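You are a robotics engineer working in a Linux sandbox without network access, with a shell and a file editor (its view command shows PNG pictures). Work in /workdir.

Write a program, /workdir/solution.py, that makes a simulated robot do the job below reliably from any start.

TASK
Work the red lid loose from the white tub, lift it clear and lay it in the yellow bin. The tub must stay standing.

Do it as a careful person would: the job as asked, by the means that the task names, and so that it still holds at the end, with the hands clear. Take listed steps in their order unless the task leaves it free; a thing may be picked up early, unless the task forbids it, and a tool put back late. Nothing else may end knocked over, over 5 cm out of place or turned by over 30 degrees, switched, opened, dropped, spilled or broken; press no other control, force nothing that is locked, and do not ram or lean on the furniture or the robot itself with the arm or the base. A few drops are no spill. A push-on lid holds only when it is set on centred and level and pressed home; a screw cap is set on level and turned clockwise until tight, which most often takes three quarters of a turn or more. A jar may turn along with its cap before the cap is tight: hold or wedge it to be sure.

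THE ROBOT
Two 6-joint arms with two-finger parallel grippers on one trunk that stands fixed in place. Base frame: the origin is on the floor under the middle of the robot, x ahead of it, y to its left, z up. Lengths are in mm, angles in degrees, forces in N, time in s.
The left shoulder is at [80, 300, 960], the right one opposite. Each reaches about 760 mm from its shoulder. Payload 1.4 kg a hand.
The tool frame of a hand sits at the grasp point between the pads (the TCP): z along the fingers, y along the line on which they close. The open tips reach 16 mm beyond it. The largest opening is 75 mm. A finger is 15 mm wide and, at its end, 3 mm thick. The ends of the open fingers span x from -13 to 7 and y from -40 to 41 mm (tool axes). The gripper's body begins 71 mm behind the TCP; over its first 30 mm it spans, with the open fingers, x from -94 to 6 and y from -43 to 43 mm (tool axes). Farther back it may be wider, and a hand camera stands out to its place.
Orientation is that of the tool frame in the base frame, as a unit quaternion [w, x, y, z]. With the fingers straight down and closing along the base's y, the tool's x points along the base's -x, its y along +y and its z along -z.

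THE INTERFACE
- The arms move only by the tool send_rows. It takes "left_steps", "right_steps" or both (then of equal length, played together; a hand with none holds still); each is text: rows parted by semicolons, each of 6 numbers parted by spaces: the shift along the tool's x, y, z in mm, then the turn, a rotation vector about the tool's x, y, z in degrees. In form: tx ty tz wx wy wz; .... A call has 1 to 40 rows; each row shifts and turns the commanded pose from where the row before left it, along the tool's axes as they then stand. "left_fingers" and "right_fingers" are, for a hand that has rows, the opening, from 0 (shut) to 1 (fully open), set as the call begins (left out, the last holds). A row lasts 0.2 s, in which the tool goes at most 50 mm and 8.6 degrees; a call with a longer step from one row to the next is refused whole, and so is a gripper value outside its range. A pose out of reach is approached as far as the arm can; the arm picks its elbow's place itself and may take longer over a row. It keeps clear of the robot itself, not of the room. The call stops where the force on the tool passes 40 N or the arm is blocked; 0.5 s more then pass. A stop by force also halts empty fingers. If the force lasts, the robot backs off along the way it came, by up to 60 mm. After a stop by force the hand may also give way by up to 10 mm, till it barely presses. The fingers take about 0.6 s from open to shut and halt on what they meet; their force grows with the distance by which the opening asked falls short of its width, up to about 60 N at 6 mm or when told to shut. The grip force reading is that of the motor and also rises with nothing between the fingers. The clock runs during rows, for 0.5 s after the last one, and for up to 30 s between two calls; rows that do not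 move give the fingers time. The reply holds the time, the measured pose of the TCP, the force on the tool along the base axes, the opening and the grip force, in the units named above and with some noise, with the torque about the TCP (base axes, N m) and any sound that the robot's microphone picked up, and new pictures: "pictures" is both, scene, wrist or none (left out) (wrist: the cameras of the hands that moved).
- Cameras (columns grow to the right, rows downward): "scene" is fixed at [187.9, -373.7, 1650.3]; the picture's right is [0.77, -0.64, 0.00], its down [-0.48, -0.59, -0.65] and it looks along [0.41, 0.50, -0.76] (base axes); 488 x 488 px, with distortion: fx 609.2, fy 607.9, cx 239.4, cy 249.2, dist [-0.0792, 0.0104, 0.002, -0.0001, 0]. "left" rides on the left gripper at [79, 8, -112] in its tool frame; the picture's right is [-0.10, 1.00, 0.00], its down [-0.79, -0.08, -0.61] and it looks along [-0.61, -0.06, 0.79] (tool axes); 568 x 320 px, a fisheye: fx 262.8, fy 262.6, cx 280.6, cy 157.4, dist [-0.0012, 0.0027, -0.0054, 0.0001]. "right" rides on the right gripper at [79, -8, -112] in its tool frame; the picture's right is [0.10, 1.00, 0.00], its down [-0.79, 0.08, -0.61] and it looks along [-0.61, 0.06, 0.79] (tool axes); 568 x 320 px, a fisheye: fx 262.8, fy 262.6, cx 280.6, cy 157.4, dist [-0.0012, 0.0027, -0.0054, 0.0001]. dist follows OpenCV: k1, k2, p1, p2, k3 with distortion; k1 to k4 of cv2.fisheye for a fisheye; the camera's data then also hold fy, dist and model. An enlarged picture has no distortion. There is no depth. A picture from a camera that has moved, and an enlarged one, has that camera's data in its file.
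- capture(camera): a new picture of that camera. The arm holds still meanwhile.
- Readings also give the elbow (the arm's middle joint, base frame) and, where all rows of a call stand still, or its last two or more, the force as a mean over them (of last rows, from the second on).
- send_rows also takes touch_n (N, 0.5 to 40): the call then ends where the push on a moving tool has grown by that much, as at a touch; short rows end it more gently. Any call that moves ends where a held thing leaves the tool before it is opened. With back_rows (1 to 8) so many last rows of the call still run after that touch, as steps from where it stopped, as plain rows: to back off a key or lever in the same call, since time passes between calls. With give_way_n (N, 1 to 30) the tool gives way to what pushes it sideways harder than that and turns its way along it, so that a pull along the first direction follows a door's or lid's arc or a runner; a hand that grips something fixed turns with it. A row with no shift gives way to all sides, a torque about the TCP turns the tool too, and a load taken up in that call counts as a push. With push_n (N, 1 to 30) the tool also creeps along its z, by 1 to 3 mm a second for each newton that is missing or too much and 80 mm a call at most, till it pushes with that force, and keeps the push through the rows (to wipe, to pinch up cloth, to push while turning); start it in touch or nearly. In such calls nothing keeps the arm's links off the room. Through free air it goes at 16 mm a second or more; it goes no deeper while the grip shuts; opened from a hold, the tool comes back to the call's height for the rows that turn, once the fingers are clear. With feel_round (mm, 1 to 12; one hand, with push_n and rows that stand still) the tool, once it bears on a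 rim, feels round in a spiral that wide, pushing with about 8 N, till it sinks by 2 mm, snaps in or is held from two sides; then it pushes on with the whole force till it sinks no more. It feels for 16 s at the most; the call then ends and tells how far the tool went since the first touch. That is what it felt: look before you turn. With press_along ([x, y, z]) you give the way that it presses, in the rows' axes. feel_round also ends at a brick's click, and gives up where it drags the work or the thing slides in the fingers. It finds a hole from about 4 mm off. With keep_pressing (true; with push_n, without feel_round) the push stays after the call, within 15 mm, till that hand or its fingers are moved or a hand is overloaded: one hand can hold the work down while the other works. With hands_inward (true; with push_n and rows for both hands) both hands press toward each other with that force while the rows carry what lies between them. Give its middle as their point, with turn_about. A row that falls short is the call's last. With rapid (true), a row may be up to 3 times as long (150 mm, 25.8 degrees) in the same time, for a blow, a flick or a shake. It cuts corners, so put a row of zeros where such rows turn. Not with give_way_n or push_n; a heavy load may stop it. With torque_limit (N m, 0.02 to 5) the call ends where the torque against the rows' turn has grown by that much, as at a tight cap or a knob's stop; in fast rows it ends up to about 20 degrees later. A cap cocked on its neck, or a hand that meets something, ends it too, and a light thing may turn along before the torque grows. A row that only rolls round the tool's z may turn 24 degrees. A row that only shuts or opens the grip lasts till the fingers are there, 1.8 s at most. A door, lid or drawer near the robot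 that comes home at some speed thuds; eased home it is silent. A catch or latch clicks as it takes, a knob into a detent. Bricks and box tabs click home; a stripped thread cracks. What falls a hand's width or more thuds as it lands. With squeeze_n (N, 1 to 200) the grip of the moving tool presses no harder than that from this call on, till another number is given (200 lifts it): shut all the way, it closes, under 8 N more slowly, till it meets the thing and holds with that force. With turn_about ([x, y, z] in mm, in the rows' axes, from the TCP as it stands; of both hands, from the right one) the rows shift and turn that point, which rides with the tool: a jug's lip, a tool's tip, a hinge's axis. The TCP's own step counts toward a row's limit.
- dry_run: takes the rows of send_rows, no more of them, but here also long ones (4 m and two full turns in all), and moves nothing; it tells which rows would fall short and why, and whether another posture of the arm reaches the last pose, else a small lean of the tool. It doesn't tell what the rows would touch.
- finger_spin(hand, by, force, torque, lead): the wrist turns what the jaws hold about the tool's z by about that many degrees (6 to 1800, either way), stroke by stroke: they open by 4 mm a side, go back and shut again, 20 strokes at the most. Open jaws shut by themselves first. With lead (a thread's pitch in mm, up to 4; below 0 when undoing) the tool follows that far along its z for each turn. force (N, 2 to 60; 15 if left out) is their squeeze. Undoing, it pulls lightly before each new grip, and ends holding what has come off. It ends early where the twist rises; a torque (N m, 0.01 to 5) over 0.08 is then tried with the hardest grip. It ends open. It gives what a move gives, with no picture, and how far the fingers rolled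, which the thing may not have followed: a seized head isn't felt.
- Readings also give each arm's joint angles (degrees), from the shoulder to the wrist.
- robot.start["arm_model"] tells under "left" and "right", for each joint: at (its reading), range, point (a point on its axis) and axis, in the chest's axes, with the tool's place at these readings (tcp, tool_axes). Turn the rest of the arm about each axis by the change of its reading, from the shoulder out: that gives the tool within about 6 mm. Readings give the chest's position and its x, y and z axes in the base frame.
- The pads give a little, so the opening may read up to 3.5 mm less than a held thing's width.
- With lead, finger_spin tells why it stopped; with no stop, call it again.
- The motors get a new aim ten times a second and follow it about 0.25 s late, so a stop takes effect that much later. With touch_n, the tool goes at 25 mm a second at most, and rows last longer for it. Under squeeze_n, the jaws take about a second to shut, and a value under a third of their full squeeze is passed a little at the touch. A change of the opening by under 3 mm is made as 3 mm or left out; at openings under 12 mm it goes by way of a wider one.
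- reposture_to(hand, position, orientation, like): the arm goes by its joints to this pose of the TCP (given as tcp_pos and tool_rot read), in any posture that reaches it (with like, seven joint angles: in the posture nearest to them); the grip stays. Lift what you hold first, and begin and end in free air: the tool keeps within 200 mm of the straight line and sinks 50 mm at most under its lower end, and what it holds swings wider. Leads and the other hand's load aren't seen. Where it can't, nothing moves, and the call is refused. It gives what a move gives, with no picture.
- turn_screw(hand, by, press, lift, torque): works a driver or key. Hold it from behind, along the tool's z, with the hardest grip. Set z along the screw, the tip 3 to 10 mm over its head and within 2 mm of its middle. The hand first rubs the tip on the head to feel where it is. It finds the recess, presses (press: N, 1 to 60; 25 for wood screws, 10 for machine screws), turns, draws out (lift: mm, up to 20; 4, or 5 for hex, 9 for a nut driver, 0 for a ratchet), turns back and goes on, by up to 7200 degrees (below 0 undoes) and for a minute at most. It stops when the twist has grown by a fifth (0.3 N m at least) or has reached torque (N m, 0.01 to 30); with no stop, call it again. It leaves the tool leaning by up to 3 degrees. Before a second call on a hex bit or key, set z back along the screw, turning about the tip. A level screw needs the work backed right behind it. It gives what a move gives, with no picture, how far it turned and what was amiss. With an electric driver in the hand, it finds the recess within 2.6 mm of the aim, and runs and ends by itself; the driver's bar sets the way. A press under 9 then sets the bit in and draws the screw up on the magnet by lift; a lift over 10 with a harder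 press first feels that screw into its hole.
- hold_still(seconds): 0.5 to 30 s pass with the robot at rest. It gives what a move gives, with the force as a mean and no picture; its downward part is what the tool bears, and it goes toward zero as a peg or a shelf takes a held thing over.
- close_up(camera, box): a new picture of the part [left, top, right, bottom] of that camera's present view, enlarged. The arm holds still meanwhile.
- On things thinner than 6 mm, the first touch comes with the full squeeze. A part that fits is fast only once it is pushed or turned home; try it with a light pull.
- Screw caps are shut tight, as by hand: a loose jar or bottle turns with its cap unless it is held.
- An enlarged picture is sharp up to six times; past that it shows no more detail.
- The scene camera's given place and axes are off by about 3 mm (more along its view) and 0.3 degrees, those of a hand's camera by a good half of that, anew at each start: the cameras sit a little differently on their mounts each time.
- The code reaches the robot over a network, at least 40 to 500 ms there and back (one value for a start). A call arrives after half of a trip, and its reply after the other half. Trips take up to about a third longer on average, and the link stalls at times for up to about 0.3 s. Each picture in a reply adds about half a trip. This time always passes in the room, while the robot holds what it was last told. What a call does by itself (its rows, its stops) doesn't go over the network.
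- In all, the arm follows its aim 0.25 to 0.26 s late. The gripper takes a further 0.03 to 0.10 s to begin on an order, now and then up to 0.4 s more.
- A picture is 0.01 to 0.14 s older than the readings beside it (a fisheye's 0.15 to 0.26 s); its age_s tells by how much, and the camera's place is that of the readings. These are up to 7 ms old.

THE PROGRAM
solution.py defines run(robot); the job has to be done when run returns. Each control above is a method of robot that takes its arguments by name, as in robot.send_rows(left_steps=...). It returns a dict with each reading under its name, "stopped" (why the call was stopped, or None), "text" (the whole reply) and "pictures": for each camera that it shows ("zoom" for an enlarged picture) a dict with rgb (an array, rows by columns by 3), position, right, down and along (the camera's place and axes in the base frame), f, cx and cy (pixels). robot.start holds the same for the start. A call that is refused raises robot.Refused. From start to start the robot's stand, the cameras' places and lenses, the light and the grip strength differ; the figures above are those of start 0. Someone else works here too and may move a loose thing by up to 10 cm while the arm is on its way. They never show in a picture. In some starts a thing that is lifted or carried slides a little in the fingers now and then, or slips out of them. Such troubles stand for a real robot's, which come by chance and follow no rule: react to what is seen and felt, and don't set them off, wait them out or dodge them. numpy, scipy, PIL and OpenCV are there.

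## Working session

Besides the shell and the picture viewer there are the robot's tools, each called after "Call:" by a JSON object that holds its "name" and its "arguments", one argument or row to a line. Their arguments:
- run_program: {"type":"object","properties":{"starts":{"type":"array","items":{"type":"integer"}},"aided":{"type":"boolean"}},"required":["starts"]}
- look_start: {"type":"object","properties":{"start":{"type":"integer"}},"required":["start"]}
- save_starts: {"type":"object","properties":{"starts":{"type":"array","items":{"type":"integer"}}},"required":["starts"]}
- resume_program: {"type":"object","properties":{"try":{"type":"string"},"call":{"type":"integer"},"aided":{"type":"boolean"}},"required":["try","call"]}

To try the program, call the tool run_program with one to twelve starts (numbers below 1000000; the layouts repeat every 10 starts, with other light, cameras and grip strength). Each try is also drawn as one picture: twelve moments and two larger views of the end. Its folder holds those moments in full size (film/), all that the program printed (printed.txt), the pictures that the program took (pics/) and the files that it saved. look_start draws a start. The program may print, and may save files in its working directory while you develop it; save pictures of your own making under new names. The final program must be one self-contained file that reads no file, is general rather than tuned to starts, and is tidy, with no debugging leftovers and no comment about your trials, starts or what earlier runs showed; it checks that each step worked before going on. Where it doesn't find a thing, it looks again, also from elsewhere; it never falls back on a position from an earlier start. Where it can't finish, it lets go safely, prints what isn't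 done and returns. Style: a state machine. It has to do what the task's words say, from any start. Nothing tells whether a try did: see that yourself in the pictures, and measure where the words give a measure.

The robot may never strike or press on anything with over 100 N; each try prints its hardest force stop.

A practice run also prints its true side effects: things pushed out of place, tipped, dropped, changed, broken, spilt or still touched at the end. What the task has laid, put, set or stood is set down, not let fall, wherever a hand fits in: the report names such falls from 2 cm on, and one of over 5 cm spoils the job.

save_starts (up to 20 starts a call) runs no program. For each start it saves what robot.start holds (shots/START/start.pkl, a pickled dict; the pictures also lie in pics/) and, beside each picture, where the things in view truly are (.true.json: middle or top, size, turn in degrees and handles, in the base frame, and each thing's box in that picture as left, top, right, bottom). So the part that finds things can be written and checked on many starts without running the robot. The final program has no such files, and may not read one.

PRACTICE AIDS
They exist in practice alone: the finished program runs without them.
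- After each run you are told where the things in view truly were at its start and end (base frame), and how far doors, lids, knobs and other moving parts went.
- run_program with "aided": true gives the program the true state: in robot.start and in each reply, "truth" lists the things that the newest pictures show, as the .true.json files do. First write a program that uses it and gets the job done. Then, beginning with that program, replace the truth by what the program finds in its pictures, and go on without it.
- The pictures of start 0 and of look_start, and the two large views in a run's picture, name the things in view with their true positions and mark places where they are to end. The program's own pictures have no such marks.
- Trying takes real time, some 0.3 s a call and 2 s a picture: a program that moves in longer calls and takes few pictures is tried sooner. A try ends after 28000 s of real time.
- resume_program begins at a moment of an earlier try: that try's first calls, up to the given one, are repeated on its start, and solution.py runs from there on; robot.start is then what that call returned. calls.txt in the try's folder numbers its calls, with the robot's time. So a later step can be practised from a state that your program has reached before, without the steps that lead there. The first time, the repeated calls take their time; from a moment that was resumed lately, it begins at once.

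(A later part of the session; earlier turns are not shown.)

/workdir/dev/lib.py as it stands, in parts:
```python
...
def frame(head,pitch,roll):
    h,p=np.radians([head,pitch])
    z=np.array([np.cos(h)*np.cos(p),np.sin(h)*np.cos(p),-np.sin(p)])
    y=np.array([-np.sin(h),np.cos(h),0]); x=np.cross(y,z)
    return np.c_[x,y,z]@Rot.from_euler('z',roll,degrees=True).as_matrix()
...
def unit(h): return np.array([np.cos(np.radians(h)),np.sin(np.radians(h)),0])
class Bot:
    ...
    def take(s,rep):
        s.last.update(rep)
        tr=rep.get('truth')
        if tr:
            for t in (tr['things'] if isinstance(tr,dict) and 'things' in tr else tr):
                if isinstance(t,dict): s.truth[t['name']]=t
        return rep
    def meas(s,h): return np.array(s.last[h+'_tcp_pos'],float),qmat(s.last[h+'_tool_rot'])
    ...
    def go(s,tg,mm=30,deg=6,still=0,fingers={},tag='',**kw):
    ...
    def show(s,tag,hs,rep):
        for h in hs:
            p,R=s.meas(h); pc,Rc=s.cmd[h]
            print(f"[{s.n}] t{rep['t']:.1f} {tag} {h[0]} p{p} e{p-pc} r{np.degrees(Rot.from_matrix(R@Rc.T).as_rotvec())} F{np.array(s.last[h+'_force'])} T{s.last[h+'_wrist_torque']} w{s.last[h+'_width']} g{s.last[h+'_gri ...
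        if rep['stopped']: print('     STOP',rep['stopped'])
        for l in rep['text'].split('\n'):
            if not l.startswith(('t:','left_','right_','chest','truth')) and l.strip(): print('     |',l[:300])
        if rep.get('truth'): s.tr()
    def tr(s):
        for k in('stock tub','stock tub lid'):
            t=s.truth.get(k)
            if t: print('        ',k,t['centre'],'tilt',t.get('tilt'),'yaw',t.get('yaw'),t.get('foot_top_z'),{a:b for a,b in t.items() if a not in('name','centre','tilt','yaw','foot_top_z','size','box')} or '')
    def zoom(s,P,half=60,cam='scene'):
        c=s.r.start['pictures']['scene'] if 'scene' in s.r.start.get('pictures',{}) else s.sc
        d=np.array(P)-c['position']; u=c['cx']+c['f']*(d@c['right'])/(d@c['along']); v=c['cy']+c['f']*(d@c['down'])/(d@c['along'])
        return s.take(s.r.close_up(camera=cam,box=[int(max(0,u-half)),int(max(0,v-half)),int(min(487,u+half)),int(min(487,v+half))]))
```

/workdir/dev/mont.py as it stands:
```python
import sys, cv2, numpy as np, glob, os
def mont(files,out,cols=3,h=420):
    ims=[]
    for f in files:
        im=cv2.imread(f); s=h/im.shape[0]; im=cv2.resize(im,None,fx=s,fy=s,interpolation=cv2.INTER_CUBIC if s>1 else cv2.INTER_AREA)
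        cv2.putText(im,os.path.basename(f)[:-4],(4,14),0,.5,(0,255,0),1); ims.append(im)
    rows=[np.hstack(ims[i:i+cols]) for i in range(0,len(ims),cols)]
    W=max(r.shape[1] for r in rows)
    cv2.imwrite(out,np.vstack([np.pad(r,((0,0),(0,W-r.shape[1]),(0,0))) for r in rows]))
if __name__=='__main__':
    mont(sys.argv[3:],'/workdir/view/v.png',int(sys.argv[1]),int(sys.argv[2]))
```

View /workdir/view/v.png

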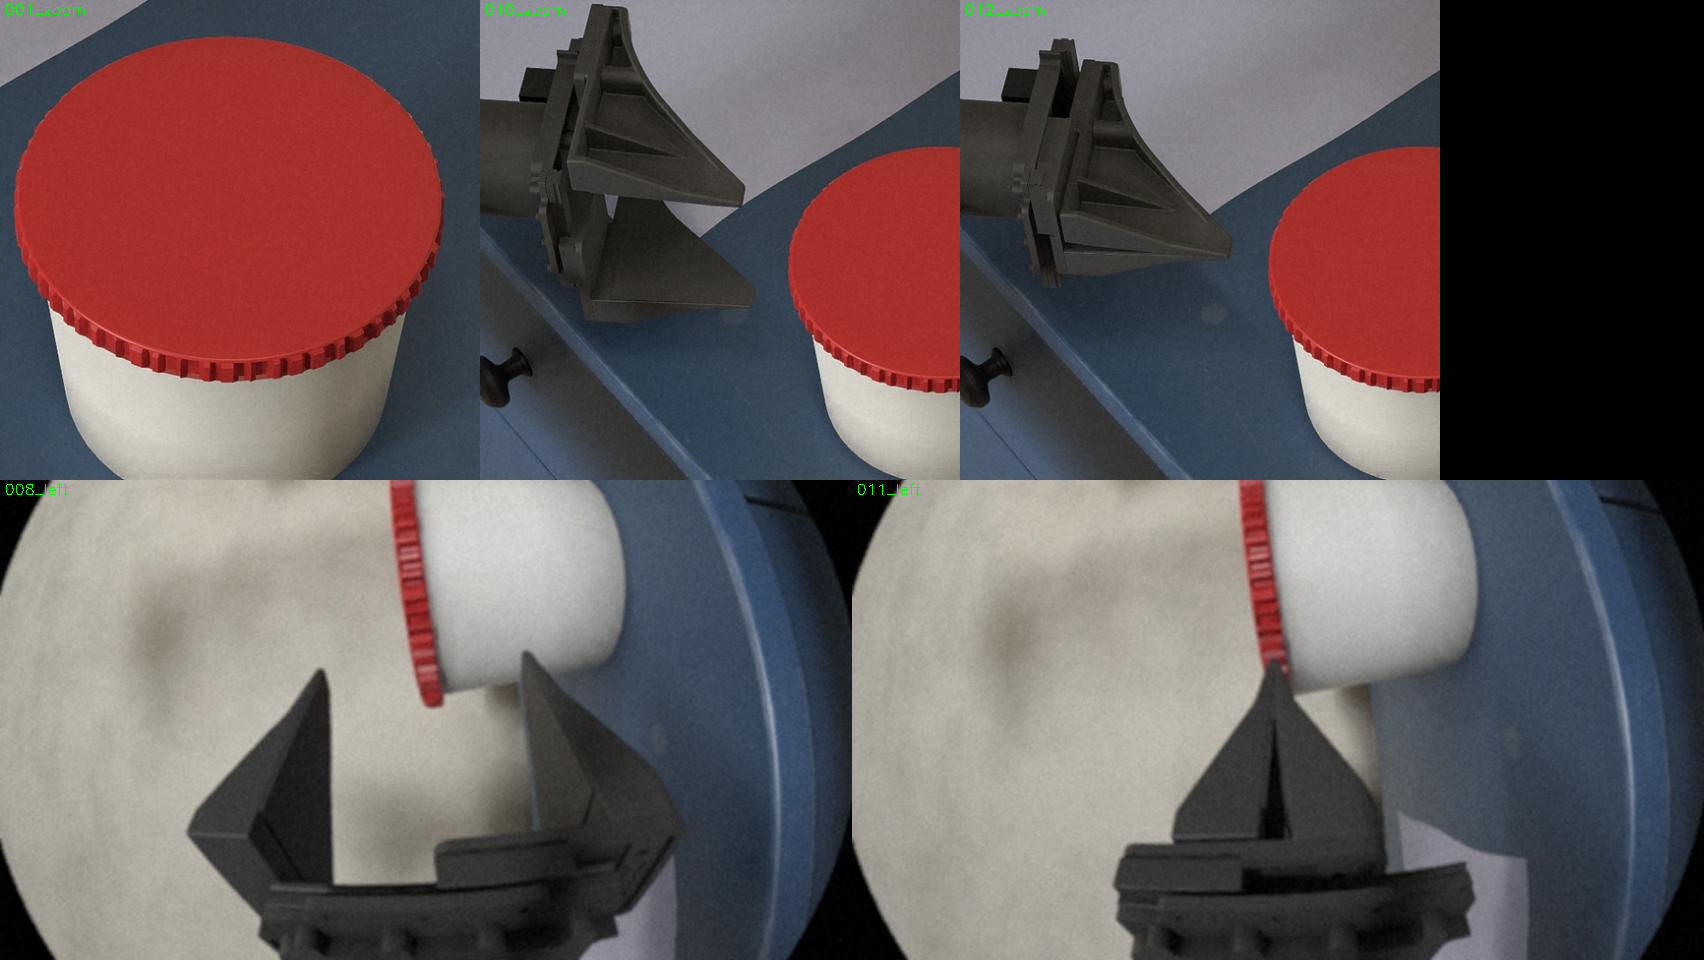

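```bash
cd /workdir/dev; python3 - <<'E'
s=open('lib.py').read()
s=s.replace("('t:','left_','right_','chest','truth')","('t:','left_','right_','chest','truth','left joints','right joints')")
s=s.replace("""        for k in('stock tub','stock tub lid'):
            t=s.truth.get(k)
            if t: print('        ',k,t['centre'],'tilt',t.get('tilt'),'yaw',t.get('yaw'),t.get('foot_top_z'),{a:b for a,b in t.items() if a not in('name','centre','tilt','yaw','foot_top_z','size','box')} or '')
""","""        o=''
        for k in('stock tub','stock tub lid'):
            t=s.truth.get(k)
            if t: o+=f" {k[-3:]} {np.array(t['centre'])} tilt {t.get('tilt')} yaw {t.get('yaw')} {({a:b for a,b in t.items() if a not in('name','centre','tilt','yaw','foot_top_z','size','box')} or '')}"
        if o!=getattr(s,'o',''): print('        ',o)
        s.o=o
""")
open('lib.py','w').write(s)
E
cat > e2.py <<'E'
def run(robot):
    b=Bot(robot)
    T=np.array(b.truth['stock tub']['centre'])
    b.go({'left':([400,300,1000],None)},tag='up')
    R=frame(-45,0,-90); u=unit(-45)
    b.go({'left':(T-u*150+[0,0,140],R)},tag='pre',fingers={'left':.45})
    b.go({'left':(T-u*120+[0,0,44],R)},tag='pre')
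    b.go({'left':(T-u*95+[0,0,44],R)},tag='pre',mm=5,pictures='wrist')
    for r in (88,83,80,77):
        b.go({'left':(T-u*r+[0,0,44],R)},tag='in%d'%r,mm=2,still=2)
    b.take(robot.capture(camera='left'));b.tr()
    b.go({'left':(None,None)},fingers={'left':0},still=6,tag='shut',pictures='wrist')
    b.zoom(T-u*60+[0,0,47],60)
    for k in range(1,9):
        b.go({'left':(T-u*77+[0,0,44+5*k],R)},tag='lift%d'%k,mm=2,still=3,pictures='wrist' if k%2==0 else 'none')
    b.zoom(T-u*60+[0,0,47],80)
E
cat lib.py e2.py > ../solution.py
```

```text
(no output)
```

Call:
{"name": "run_program", "arguments": {
  "starts": [0],
  "aided": true
}}

```text
start 0: the program ran to its end; ended at 37 s after 20 calls; force stops 0; side effects: stock tub was pushed out of place; stock tub is still touched; stock tub/cap is still touched; picture: runs/003_start0/film.png
truly, at the start (base frame, mm): stock tub middle [600.0, 100.0, 850.0], turned 90.0 degrees; dispatch bin middle [640.0, -170.0, 840.0], turned 90.0 degrees; stock tub lid middle [600.0, 100.0, 898.0], turned 90.0 degrees; cut lining piece middle [659.0, 411.0, 800.0], its own corners [[805.0, 264.0, 800.0], [786.0, 564.0, 800.0], [523.0, 554.0, 800.0], [541.0, 254.0, 800.0]], 100% lying open; top thread cupboard drawer middle [621.0, 350.0, 630.0], slid to 0.0 (shut 0.0, open 308.0); impulse sealer cord middle [698.0, -552.0, 895.0]
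truly, at the end (base frame, mm): stock tub middle [606.0, 94.0, 871.0], turned 91.0 degrees; stock tub lid middle [605.0, 94.0, 918.0], turned 91.0 degrees; dispatch bin middle [640.0, -170.0, 840.0], turned 90.0 degrees; cut lining piece middle [659.0, 411.0, 800.0], its own corners [[805.0, 264.0, 800.0], [786.0, 564.0, 800.0], [523.0, 554.0, 800.0], [541.0, 254.0, 800.0]], 100% lying open; top thread cupboard drawer middle [621.0, 350.0, 630.0], slid to 0.0 (shut 0.0, open 308.0); impulse sealer cord middle [698.0, -552.0, 895.0]
truly, parts that move: top thread cupboard drawer slides from 0 (shut) to 308 (open) mm: 0 at the start, 0 to 0 on the way, 0 at the end
8  3.3] T[0.02, -0.05, -0.03] w33.3 g0.1
[6] t13.2 in83 l p[540.6 159.5 898.8] e[-0.7  0.8  4.8] r[ 0.  -0.5 -0.3] F[-2.8  0.6  2.7] T[-0.03, -0.04, -0.04] w33.3 g0.2
[7] t14.8 in80 l p[541.9 157.2 898.9] e[-1.5  0.6  4.9] r[ 0.  -0.5 -0.3] F[-3.7  0.8  3. ] T[-0.03, -0.02, -0.05] w33.3 g0.0
          tub [602.  98. 850.] tilt 0 yaw 90.0  lid [602.  98. 898.] tilt 0 yaw 90.0 
[8] t16.4 in77 l p[544.4 154.2 898.8] e[-1.2 -0.2  4.8] r[ 0.  -0.5 -0.3] F[-2.5  1.5  2.8] T[0.0, -0.02, -0.09] w33.3 g0.1
          tub [604.  96. 850.] tilt 0 yaw 91.0  lid [604.  96. 898.] tilt 0 yaw 91.0 
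[9] t19.4 shut l p[545.3 154.5 902.3] e[-0.3  0.1  8.3] r[-0.3 -1.3 -0. ] F[-2.4 -0.2  3.9] T[-0.03, 0.06, -0.01] w9.9 g60.1
          tub [608.  94. 853.] tilt 3 yaw 91.0  lid [606.  95. 901.] tilt 3 yaw 91.0 
[10] t21.9 lift1 l p[545.4 154.4 902.8] e[-0.2 -0.   3.8] r[-0.3 -1.4  0.1] F[ 0.7  0.8 -0.6] T[-0.03, -0.04, -0.01] w9.9 g60.7
          tub [608.  94. 853.] tilt 3 yaw 91.0  lid [606.  94. 901.] tilt 3 yaw 91.0 
[11] t23.9 lift2 l p[546.2 154.5 903.2] e[ 0.6  0.1 -0.8] r[-0.4 -0.8  0. ] F[ 0.6  0.9 -2.9] T[-0.02, -0.05, 0.0] w9.9 g60.4
          tub [609.  94. 853.] tilt 3 yaw 91.0  lid [606.  94. 900.] tilt 3 yaw 91.0 
[12] t26.0 lift3 l p[546.2 154.2 903.7] e[ 0.6 -0.2 -5.3] r[-0.3  0.3  0. ] F[ 2.5  0.8 -3.8] T[-0.01, 0.02, -0.02] w9.9 g60.4
          tub [608.  94. 852.] tilt 2 yaw 91.0  lid [606.  94. 899.] tilt 2 yaw 91.0 
[13] t28.0 lift4 l p[545.2 154.5 904.9] e[-0.4  0.1 -9.1] r[-0.2  1.2 -0. ] F[ 3.   0.6 -4.4] T[-0.02, 0.01, -0.05] w9.9 g59.8
          tub [606.  94. 851.] tilt 1 yaw 91.0  lid [605.  94. 899.] tilt 1 yaw 91.0 
[14] t30.1 lift5 l p[545.6 154.3 909.9] e[ 0.  -0.1 -9.1] r[-0.2  1.2 -0. ] F[ 2.1  0.6 -4.6] T[-0.01, 0.0, 0.0] w9.9 g59.6
          tub [606.  94. 856.] tilt 1 yaw 91.0  lid [606.  94. 904.] tilt 1 yaw 91.0 
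[15] t32.1 lift6 l p[545.6 154.6 915.8] e[ 0.   0.2 -8.2] r[-0.2  1.2 -0. ] F[ 2.4  0.9 -3.9] T[0.0, -0.01, -0.01] w9.9 g60.3
          tub [606.  94. 862.] tilt 1 yaw 91.0  lid [605.  94. 910.] tilt 1 yaw 91.0 
[16] t34.2 lift7 l p[545.5 154.4 919.8] e[-0.1 -0.  -9.2] r[-0.2  1.4  0. ] F[ 3.9 -0.3 -4.1] T[-0.03, -0.03, -0.03] w9.9 g60.2
          tub [606.  94. 866.] tilt 0 yaw 91.0  lid [605.  94. 914.] tilt 0 yaw 91.0 
[17] t36.3 lift8 l p[545.8 155.  924.5] e[ 0.2  0.6 -9.5] r[-0.3  1.5  0.1] F[ 2.2  0.5 -3.6] T[-0.01, -0.01, 0.0] w9.9 g60.0
          tub [606.  94. 871.] tilt 0 yaw 91.0  lid [605.  94. 918.] tilt 0 yaw 91.0
```

```bash
cd /workdir/runs/003_start0/pics; ls *.png; python3 /workdir/dev/mont.py 3 380 $(ls *_left.png | tail -n +2 | sed -n '1,3p;7p') *_zoom.png; head -8 ../printed.txt
```

```text
000_left.png
000_right.png
000_scene.png
005_left.png
011_left.png
013_left.png
014_zoom.png
017_left.png
019_left.png
022_left.png
025_left.png
026_zoom.png
[1] t1.5 up l p[399.8 298.6 999.7] e[-0.2 -1.4 -0.3] r[-0.  -0.3  0. ] F[-6.5 -0.9 -3.1] T[-0.02, -0.06, 0.03] w75.0 g0.1
          tub [600. 100. 850.] tilt 0 yaw 90.0  lid [600. 100. 898.] tilt 0 yaw 90.0 
[2] t5.7 pre l p[494.3 207.3 994.2] e[0.4 1.2 4.2] r[ 0.3 -0.6 -0.1] F[0.1 0.3 2.1] T[0.02, 0.06, -0.06] w33.3 g0.0
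[3] t7.2 pre l p[513.8 186.3 896.2] e[-1.3  1.4  2.2] r[ 0.   0.4 -0.1] F[-3.4  0.6  3.9] T[-0.02, 0.11, -0.03] w33.3 g0.1
[4] t9.3 pre l p[531.8 168.1 898.6] e[-1.   0.9  4.6] r[ 0.1 -0.6 -0.4] F[-1.6  0.   2.9] T[-0.01, -0.05, -0.06] w33.3 g0.1
[5] t11.4 in88 l p[537.1 163.7 899.2] e[-0.7  1.5  5.2] r[ 0.1 -0.7 -0.3] F[-2.1  0.8  3.3] T[0.02, -0.05, -0.03] w33.3 g0.1
[6] t13.2 in83 l p[540.6 159.5 898.8] e[-0.7  0.8  4.8] r[ 0.  -0.5 -0.3] F[-2.8  0.6  2.7] T[-0.03, -0.04, -0.04] w33.3 g0.2
[7] t14.8 in80 l p[541.9 157.2 898.9] e[-1.5  0.6  4.9] r[ 0.  -0.5 -0.3] F[-3.7  0.8  3. ] T[-0.03, -0.02, -0.05] w33.3 g0.0
```

View /workdir/view/v.png

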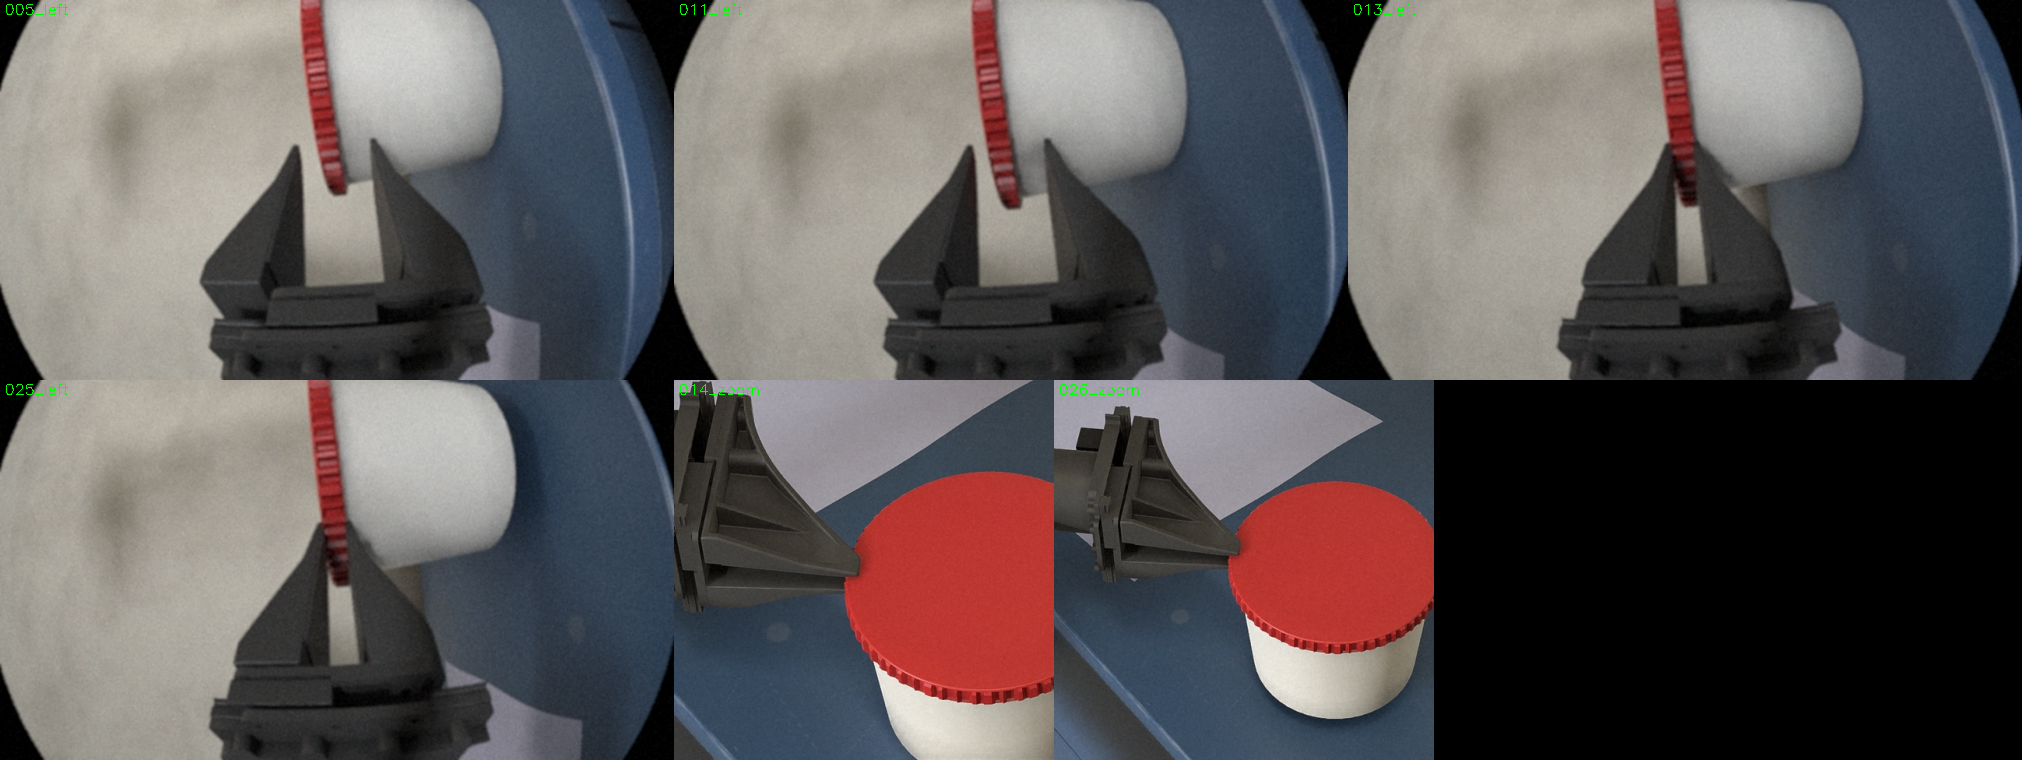

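```bash
cd /workdir/dev; cat > geo.py <<'E'
import json, numpy as np, cv2
from lib import *
c=json.load(open('../runs/002_start0/pics/010_zoom.json')); im=cv2.imread('../runs/002_start0/pics/010_zoom.png')
def proj(c,P):
    d=np.array(P)-c['position']; z=d@c['along']
    return np.stack([c['cx']+c['f']*(d@c['right'])/z, c['cy']+c['f']*(d@c['down'])/z],-1)
R=frame(-45,0,-90); p=np.array([520.6,179.2,901.5])
outs=[]
for y in (-37.5,37.5):
    zz,xx=np.meshgrid(np.arange(-110,40,.2),np.arange(-110,40,.2))
    P=p+xx[...,None]*R[:,0]+y*R[:,1]+zz[...,None]*R[:,2]
    uv=proj(c,P).astype(np.float32)
    o=cv2.remap(im,uv[...,0],uv[...,1],cv2.INTER_CUBIC)
    o=cv2.convertScaleAbs(o,alpha=2)
    for v in range(-100,40,10):
        k=int((v+110)*5); cv2.line(o,(k,0),(k,749),(0,255,0) if v==0 else (90,60,0)); cv2.line(o,(0,k),(749,k),(0,255,0) if v==0 else (90,60,0))
        cv2.putText(o,str(v),(k,745),0,.4,(0,255,255)); cv2.putText(o,str(v),(0,k),0,.4,(0,255,255))
    outs.append(o)
c=json.load(open('../runs/002_start0/pics/001_zoom.json')); im=cv2.imread('../runs/002_start0/pics/001_zoom.png')
im=cv2.resize(im,(750,750)); s=750/cv2.imread('../runs/002_start0/pics/001_zoom.png').shape[0]
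a=np.radians(np.arange(0,360,4))
for r,z in [(70.5,903),(70.5,892),(64.5,890),(60,845),(55,800),(58,800)]:
    for q in proj(c,np.c_[600+r*np.cos(a),100+r*np.sin(a),a*0+z]): cv2.circle(im,(int(q[0]*s),int(q[1]*s)),1,(0,255,0),-1)
cv2.imwrite('../view/v.png',np.hstack(outs+[im]))
E
python3 geo.py
```

```text
(no output)
```

View /workdir/view/v.png

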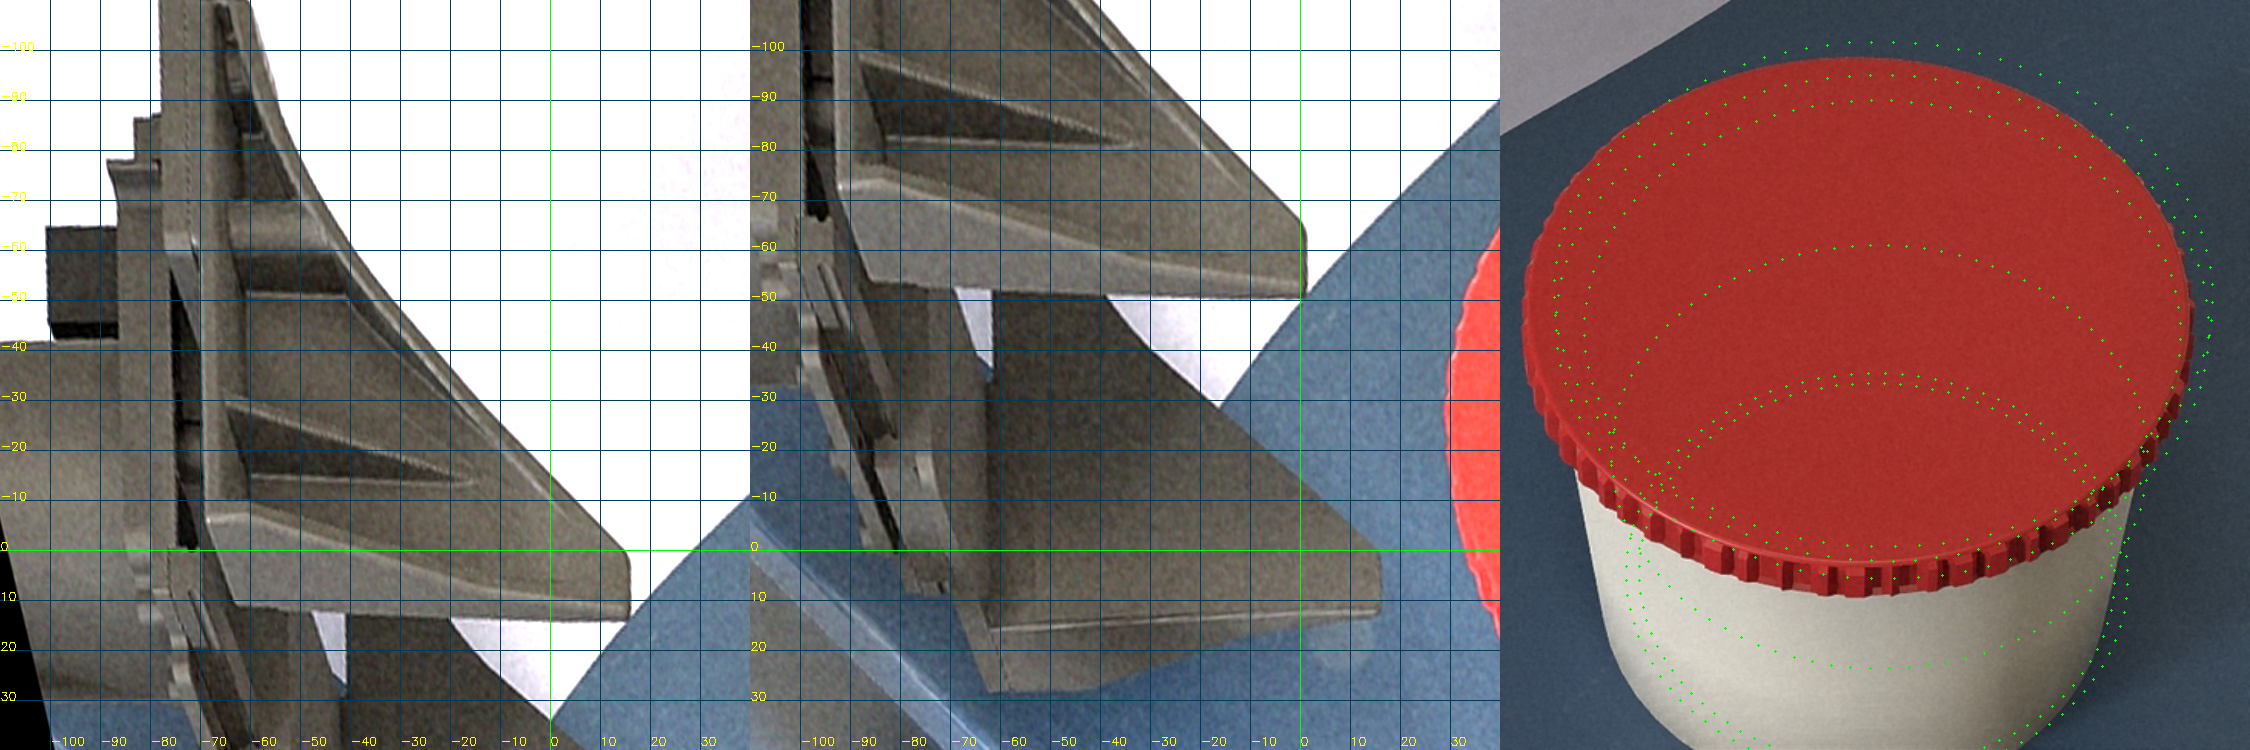

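```bash
cd /workdir/dev; cat > e3.py <<'E'
def run(robot):
    b=Bot(robot)
    T=np.array(b.truth['stock tub']['centre']); T[2]=800
    Z=lambda z:np.array([0,0,z])
    b.go({'left':([400,300,1000],None),'right':([400,-300,1000],None)},tag='up')
    RL=frame(-65,18,0); ul=unit(-65)
    RR=frame(60,0,90); ur=unit(60)
    b.go({'left':(T-ul*130+Z(190),RL),'right':(T-ur*150+Z(190),RR)},tag='pre',fingers={'right':.45})
    b.go({'left':(T-ul*100+Z(75),RL),'right':(T-ur*110+Z(97),RR)},tag='pre',mm=15)
    b.go({'left':(T-ul*62+Z(75),RL)},tag='in',mm=4,pictures='both')
    b.go({'left':(None,None)},fingers={'left':0},still=6,tag='shut',pictures='wrist',squeeze_n=20)
    b.go({'left':(None,None)},fingers={'left':1},still=4,tag='open',squeeze_n=200)
    b.take(robot.capture(camera='right'))
    b.zoom(T+Z(60),90)
E
cat lib.py e3.py > ../solution.py
```

```text
(no output)
```

Call:
{"name": "run_program", "arguments": {
  "starts": [0],
  "aided": true
}}

```text
start 0: the program ran to its end; ended at 21 s after 8 calls; force stops 0; side effects: dispatch bin is still touched; picture: runs/004_start0/film.png
truly, at the start (base frame, mm): stock tub middle [600.0, 100.0, 850.0], turned 90.0 degrees; dispatch bin middle [640.0, -170.0, 840.0], turned 90.0 degrees; stock tub lid middle [600.0, 100.0, 898.0], turned 90.0 degrees; cut lining piece middle [659.0, 411.0, 800.0], its own corners [[805.0, 264.0, 800.0], [786.0, 564.0, 800.0], [523.0, 554.0, 800.0], [541.0, 254.0, 800.0]], 100% lying open; top thread cupboard drawer middle [621.0, 350.0, 630.0], slid to 0.0 (shut 0.0, open 308.0); impulse sealer cord middle [698.0, -552.0, 895.0]
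truly, at the end (base frame, mm): stock tub middle [613.0, 83.0, 850.0], turned 92.0 degrees; stock tub lid middle [613.0, 83.0, 898.0], turned 92.0 degrees; dispatch bin middle [651.0, -162.0, 840.0], turned 88.0 degrees; cut lining piece middle [659.0, 411.0, 800.0], its own corners [[805.0, 264.0, 800.0], [786.0, 564.0, 800.0], [523.0, 554.0, 800.0], [541.0, 254.0, 800.0]], 100% lying open; top thread cupboard drawer middle [621.0, 350.0, 630.0], slid to 0.0 (shut 0.0, open 308.0)
truly, parts that move: top thread cupboard drawer slides from 0 (shut) to 308 (open) mm: 0 at the start, 0 to 0 on the way, 0 at the end
[1] t1.5 up l p[399.8 298.6 999.8] e[-0.2 -1.4 -0.2] r[-0.  -0.3  0. ] F[-7.1 -0.9 -3.3] T[-0.02, -0.07, 0.03] w75.0 g0.1
[1] t1.5 up r p[ 398.2 -300.7  998.3] e[-1.8 -0.7 -1.7] r[-0.   0.3 -0. ] F[-7.8  0.6 -4.2] T[-0.02, -0.06, -0.02] w75.0 g0.0
          tub [600. 100. 850.] tilt 0 yaw 90.0  lid [600. 100. 898.] tilt 0 yaw 90.0 
[2] t5.6 pre l p[544.1 216.2 991.8] e[-1.  -1.6  1.8] r[ 0.4 -0.2  0.2] F[ 0.8 -0.2  2.5] T[0.06, 0.06, 0.09] w75.0 g0.1
[2] t5.6 pre r p[522.9 -30.6 995. ] e[-2.1 -0.7  5. ] r[-0.3 -0.3  0.4] F[-3.6 -1.4  1.9] T[0.01, 0.01, 0.04] w33.3 g0.1
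[3] t8.0 pre l p[558.5 191.3 882. ] e[0.8 0.7 7. ] r[-0.2 -1.  -0.2] F[-3.1  1.3  2.9] T[-0.02, 0.06, -0.05] w75.0 g0.1
[3] t8.0 pre r p[546.9   3.3 928.9] e[ 1.9 -1.4 31.9] r[ 1.2 -4.9  0.5] F[-4.1 -1.5  9. ] T[-0.51, 0.13, -0.04] w33.3 g0.0
[4] t10.8 in l p[570.8 158.  877.4] e[-3.   1.8  2.4] r[-0.1 -0.1 -0.2] F[-7.2  1.   2.8] T[-0.01, 0.07, -0.06] w75.0 g0.0
          tub [602.  97. 850.] tilt 0 yaw 90.0  lid [602.  97. 898.] tilt 0 yaw 90.0 
[5] t17.7 shut l p[574.7 157.8 879.6] e[0.9 1.6 4.6] r[-0.  -0.7  0. ] F[-2.3 -0.2  1.1] T[0.01, -0.07, -0.03] w0.0 g46.1
          tub [613.  83. 850.] tilt 0 yaw 92.0  lid [613.  83. 898.] tilt 0 yaw 92.0 
[6] t20.0 open l p[574.6 157.7 879.5] e[0.8 1.5 4.5] r[-0.1 -0.6  0.1] F[ 0.  -0.3  0.7] T[0.05, -0.01, -0.08] w74.8 g0.0
```

```bash
cd /workdir/runs/004_start0/pics; ls *.png; python3 /workdir/dev/mont.py 3 380 004_scene.png 004_left.png 005_left.png 007_right.png 008_zoom.png
```

```text
000_left.png
000_right.png
000_scene.png
005_left.png
005_scene.png
006_left.png
009_right.png
010_zoom.png[ WARN:0@0.009] global loadsave.cpp:275 findDecoder imread_('004_scene.png'): can't open/read file: check file path/integrity
Traceback (most recent call last):
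  File "/workdir/dev/mont.py", line 11, in <module>
    mont(sys.argv[3:],'/workdir/view/v.png',int(sys.argv[1]),int(sys.argv[2]))
    ~~~~^^^^^^^^^^^^^^^^^^^^^^^^^^^^^^^^^^^^^^^^^^^^^^^^^^^^^^^^^^^^^^^^^^^^^^
  File "/workdir/dev/mont.py", line 5, in mont
    im=cv2.imread(f); s=h/im.shape[0]; im=cv2.resize(im,None,fx=s,fy=s,interpolation=cv2.INTER_CUBIC if s>1 else cv2.INTER_AREA)
                          ^^^^^^^^
AttributeError: 'NoneType' object has no attribute 'shape'
```

View /workdir/view/v.png

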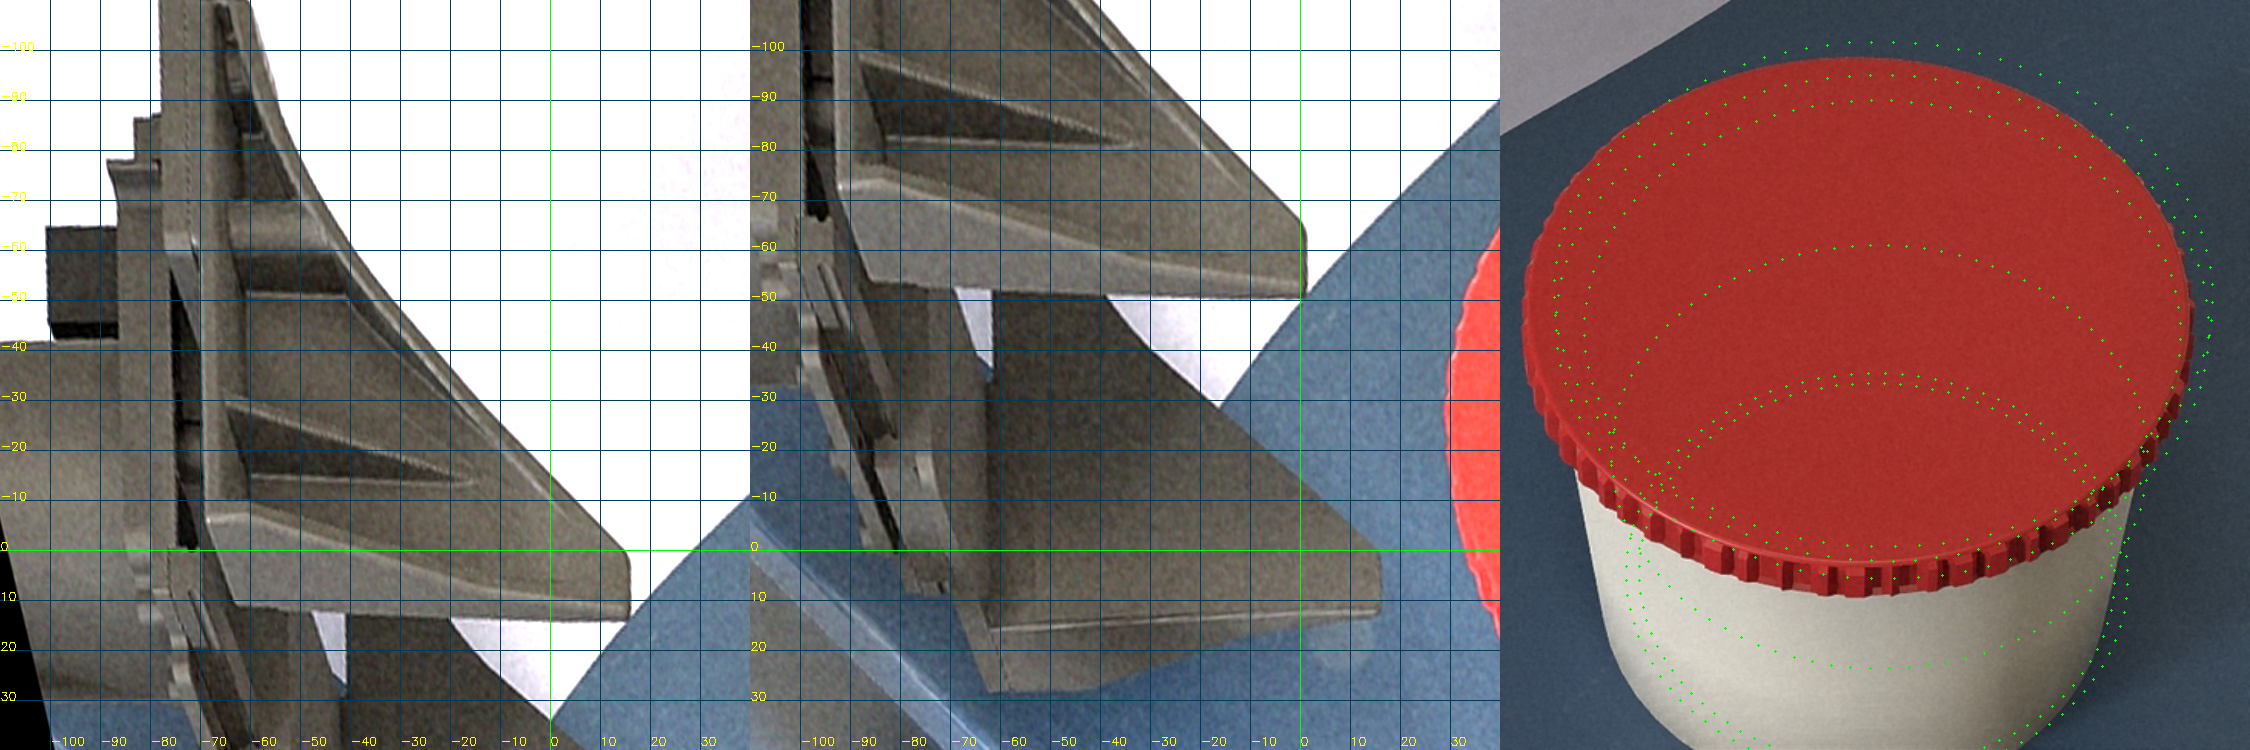

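```bash
cd /workdir/runs/004_start0/pics; python3 /workdir/dev/mont.py 3 340 005_scene.png 005_left.png 006_left.png 009_right.png 010_zoom.png
```

```text
(no output)
```

View /workdir/view/v.png

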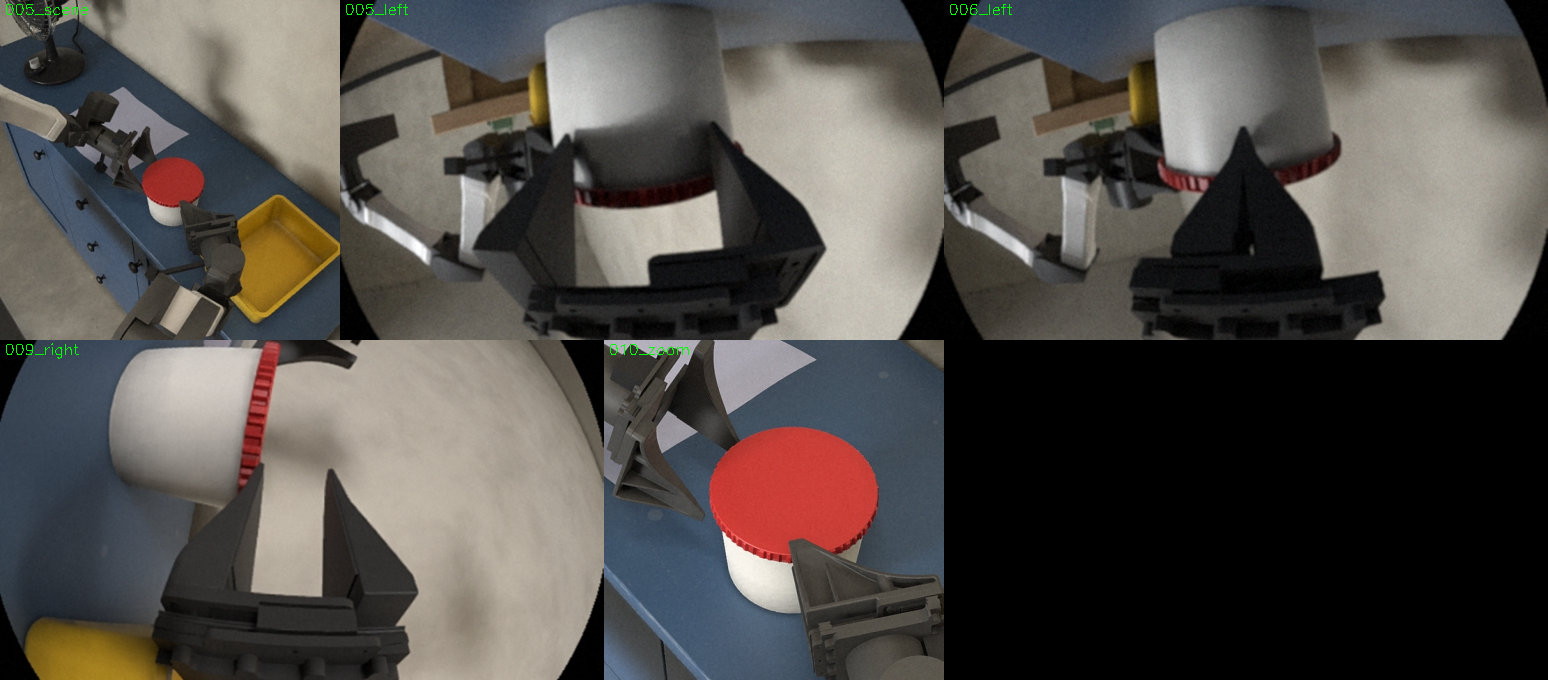

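```bash
cd /workdir/dev; cat >> lib.py <<'E'
Z=lambda z:np.array([0,0,float(z)])
def settle(b,h,p,R,n=2,**kw):
    for i in range(n):
        pm,Rm=b.meas(h); pc,Rc=b.cmd[h]
        if np.linalg.norm(pm-p)<1.2: break
        b.go({h:(pc+(p-pm),R@Rm.T@Rc)},mm=4,tag='settle',**kw)
def nudge(b,d,**kw):
    return b.go({h:(b.cmd[h][0]+v,None) for h,v in d.items()},**kw)
E
cat > e4.py <<'E'
def run(robot):
    b=Bot(robot)
    T=np.array(b.truth['stock tub']['centre']); T[2]=800
    b.go({'left':([400,300,1000],None),'right':([400,-300,1000],None)},tag='up')
    RL=frame(-65,55,0); ul=unit(-65)
    RR=frame(30,0,-90); ur=unit(30)
    b.go({'left':(T-ul*130+Z(190),RL),'right':(T-ur*150+Z(190),RR)},tag='pre',fingers={'right':.45,'left':0})
    b.go({'left':(T+Z(135),RL),'right':(T-ur*105+Z(97),RR)},tag='pre',mm=15)
    nudge(b,{'right':ur*28},mm=3,tag='in',pictures='wrist')
    b.go({'right':(None,None)},fingers={'right':0},still=6,tag='shut',pictures='wrist')
    T=np.array(b.truth['stock tub']['centre']); T[2]=800
    b.go({'left':(T+Z(110),RL)},tag='down',mm=4)
    for k in range(3): nudge(b,{'left':Z(-12)},tag='press',mm=4,still=2)
    for k in range(8): nudge(b,{'right':Z(8)},tag='lift',mm=3,still=2)
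    b.take(robot.capture(camera='right'))
    b.zoom(T+Z(60),90)
E
cat lib.py e4.py > ../solution.py
```

```text
(no output)
```

Call:
{"name": "run_program", "arguments": {
  "starts": [0],
  "aided": true
}}

```text
start 0: the program ran to its end; ended at 38 s after 19 calls; force stops 0; side effects: stock tub/cap is still touched; picture: runs/005_start0/film.png
truly, at the start (base frame, mm): stock tub middle [600.0, 100.0, 850.0], turned 90.0 degrees; dispatch bin middle [640.0, -170.0, 840.0], turned 90.0 degrees; stock tub lid middle [600.0, 100.0, 898.0], turned 90.0 degrees; cut lining piece middle [659.0, 411.0, 800.0], its own corners [[805.0, 264.0, 800.0], [786.0, 564.0, 800.0], [523.0, 554.0, 800.0], [541.0, 254.0, 800.0]], 100% lying open; top thread cupboard drawer middle [621.0, 350.0, 630.0], slid to 0.0 (shut 0.0, open 308.0); impulse sealer cord middle [698.0, -552.0, 895.0]
truly, at the end (base frame, mm): stock tub middle [605.0, 78.0, 857.0], turned 87.0 degrees; stock tub lid middle [609.0, 84.0, 905.0], turned 87.0 degrees; dispatch bin middle [640.0, -170.0, 840.0], turned 90.0 degrees; cut lining piece middle [659.0, 411.0, 800.0], its own corners [[805.0, 264.0, 800.0], [786.0, 564.0, 800.0], [523.0, 554.0, 800.0], [541.0, 254.0, 800.0]], 100% lying open; top thread cupboard drawer middle [621.0, 350.0, 630.0], slid to 0.0 (shut 0.0, open 308.0)
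truly, parts that move: top thread cupboard drawer slides from 0 (shut) to 308 (open) mm: 0 at the start, 0 to 0 on the way, 0 at the end
0.0  lid [601. 101. 901.] tilt 4 yaw 90.0 
[6] t17.4 down l p[591.1 116.4 925.5] e[-9.9 18.4 15.5] r[-0.6 -0.4 -0.2] F[ 8.5 -0.8  3.5] T[0.04, 0.08, -0.02] w0.0 g46.5
          tub [602.  98. 853.] tilt 3 yaw 90.0  lid [602. 101. 901.] tilt 3 yaw 90.0 
[7] t19.2 press l p[591.5 115.4 924.5] e[-9.5 17.4 26.5] r[-1.1 -1.4 -0.1] F[ 5.4 -0.9  6. ] T[0.12, 0.09, -0.02] w0.0 g45.2
          tub [602.  97. 853.] tilt 3 yaw 90.0  lid [603.  99. 900.] tilt 3 yaw 90.0 
[8] t21.0 press l p[594.  112.4 923.3] e[-7.  14.4 37.3] r[-2.1 -2.6 -0.3] F[1.7 0.  8. ] T[0.09, 0.12, 0.02] w0.0 g46.1
          tub [605.  94. 852.] tilt 2 yaw 90.0  lid [605.  96. 900.] tilt 3 yaw 90.0 
[9] t22.9 press l p[596.1 109.8 922.1] e[-4.9 11.8 48.1] r[-2.9 -3.4 -0.5] F[ 2.8  1.  10.6] T[0.09, 0.13, -0.01] w0.0 g45.8
          tub [607.  91. 852.] tilt 2 yaw 89.0  lid [608.  92. 900.] tilt 2 yaw 89.0 
[10] t24.7 lift r p[531.9  54.3 908.7] e[-1.4 -7.2  3.7] r[ 2.1  0.7 -0.8] F[ 1.5  0.6 -3.9] T[0.48, -0.17, 0.02] w9.9 g59.7
[11] t26.6 lift r p[532.7  54.3 910.1] e[-0.6 -7.2 -2.9] r[ 1.2  1.6 -0.9] F[ 5.   2.5 -5.4] T[0.43, -0.12, 0.01] w9.9 g60.1
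          tub [608.  90. 852.] tilt 2 yaw 89.0  lid [609.  92. 900.] tilt 3 yaw 89.0 
[12] t28.4 lift r p[532.7  53.7 911.6] e[-0.6 -7.8 -9.4] r[ 0.3  2.3 -0.9] F[ 5.3  3.3 -5. ] T[0.4, -0.13, -0.04] w9.9 g60.5
          tub [608.  88. 853.] tilt 3 yaw 88.0  lid [609.  91. 901.] tilt 3 yaw 88.0 
[13] t30.2 lift r p[532.7  53.4 913.1] e[ -0.6  -8.1 -15.9] r[-0.5  3.2 -0.9] F[ 4.9  2.7 -7. ] T[0.32, -0.05, -0.03] w9.9 g59.8
          tub [608.  87. 854.] tilt 4 yaw 88.0  lid [609.  90. 901.] tilt 4 yaw 88.0 
[14] t32.1 lift r p[533.   53.1 915.2] e[ -0.3  -8.4 -21.8] r[-1.2  3.9 -1.1] F[ 6.7  4.1 -6.8] T[0.26, -0.03, -0.04] w9.9 g60.1
          tub [608.  85. 854.] tilt 5 yaw 87.0  lid [609.  89. 902.] tilt 5 yaw 87.0 
[15] t33.9 lift r p[532.8  51.  918.1] e[ -0.5 -10.5 -26.9] r[-2.1  4.8 -1.3] F[ 6.3  3.6 -7.5] T[0.19, 0.03, -0.04] w9.9 g59.8
          tub [607.  82. 855.] tilt 6 yaw 87.0  lid [609.  87. 903.] tilt 6 yaw 87.0 
[16] t35.7 lift r p[532.6  50.  920.4] e[ -0.7 -11.5 -32.6] r[-2.8  5.5 -1.4] F[ 6.   3.2 -7.2] T[0.16, 0.1, -0.09] w9.9 g59.7
          tub [606.  80. 856.] tilt 7 yaw 87.0  lid [609.  85. 904.] tilt 7 yaw 87.0 
[17] t37.5 lift r p[532.3  49.1 922.5] e[ -1.  -12.4 -38.5] r[-3.5  6.1 -1.5] F[ 6.2  2.9 -6.9] T[0.15, 0.08, -0.08] w9.9 g60.0
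          tub [605.  79. 857.] tilt 8 yaw 87.0  lid [608.  84. 905.] tilt 8 yaw 87.0
```

```bash
cd /workdir/runs/005_start0/pics; head -13 ../printed.txt | tail -8; python3 /workdir/dev/mont.py 2 340 $(ls *_right.png | tail -n +2) *_zoom.png
```

```text
[3] t9.8 pre l p[590.  118.  942.2] e[-10.   18.    7.2] r[-0.5 -0.2 -0.3] F[-8.1  2.2 -1.9] T[-0.05, -0.1, -0.01] w0.0 g45.7
[3] t9.8 pre r p[503.   43.9 907.1] e[-6.1 -3.6 10.1] r[0.1 0.6 0. ] F[-3.5 -1.8  3.9] T[-0.02, 0.04, -0.05] w33.3 g0.0
     | left hand out of reach, approached as far as the arm can: row 9 (row 9: the arm can't take that pose from this posture; short by 8.0 mm and 0.0 degrees)
[4] t12.6 in r p[528.2  59.1 911.8] e[-5.1 -2.4 14.8] r[ 0.8 -0.1 -0.1] F[-3.4 -2.8  2.9] T[0.07, -0.01, -0.01] w33.3 g0.0
          tub [601. 101. 850.] tilt 0 yaw 90.0  lid [601. 101. 898.] tilt 0 yaw 90.0 
[5] t15.1 shut r p[528.   59.2 909.1] e[-5.3 -2.3 12.1] r[ 0.6 -0.2 -0.1] F[-3.5 -2.7  2.5] T[0.02, 0.05, -0.04] w9.9 g59.8
          tub [601.  98. 854.] tilt 3 yaw 90.0  lid [601. 101. 901.] tilt 4 yaw 90.0 
[6] t17.4 down l p[591.1 116.4 925.5] e[-9.9 18.4 15.5] r[-0.6 -0.4 -0.2] F[ 8.5 -0.8  3.5] T[0.04, 0.08, -0.02] w0.0 g46.5
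```

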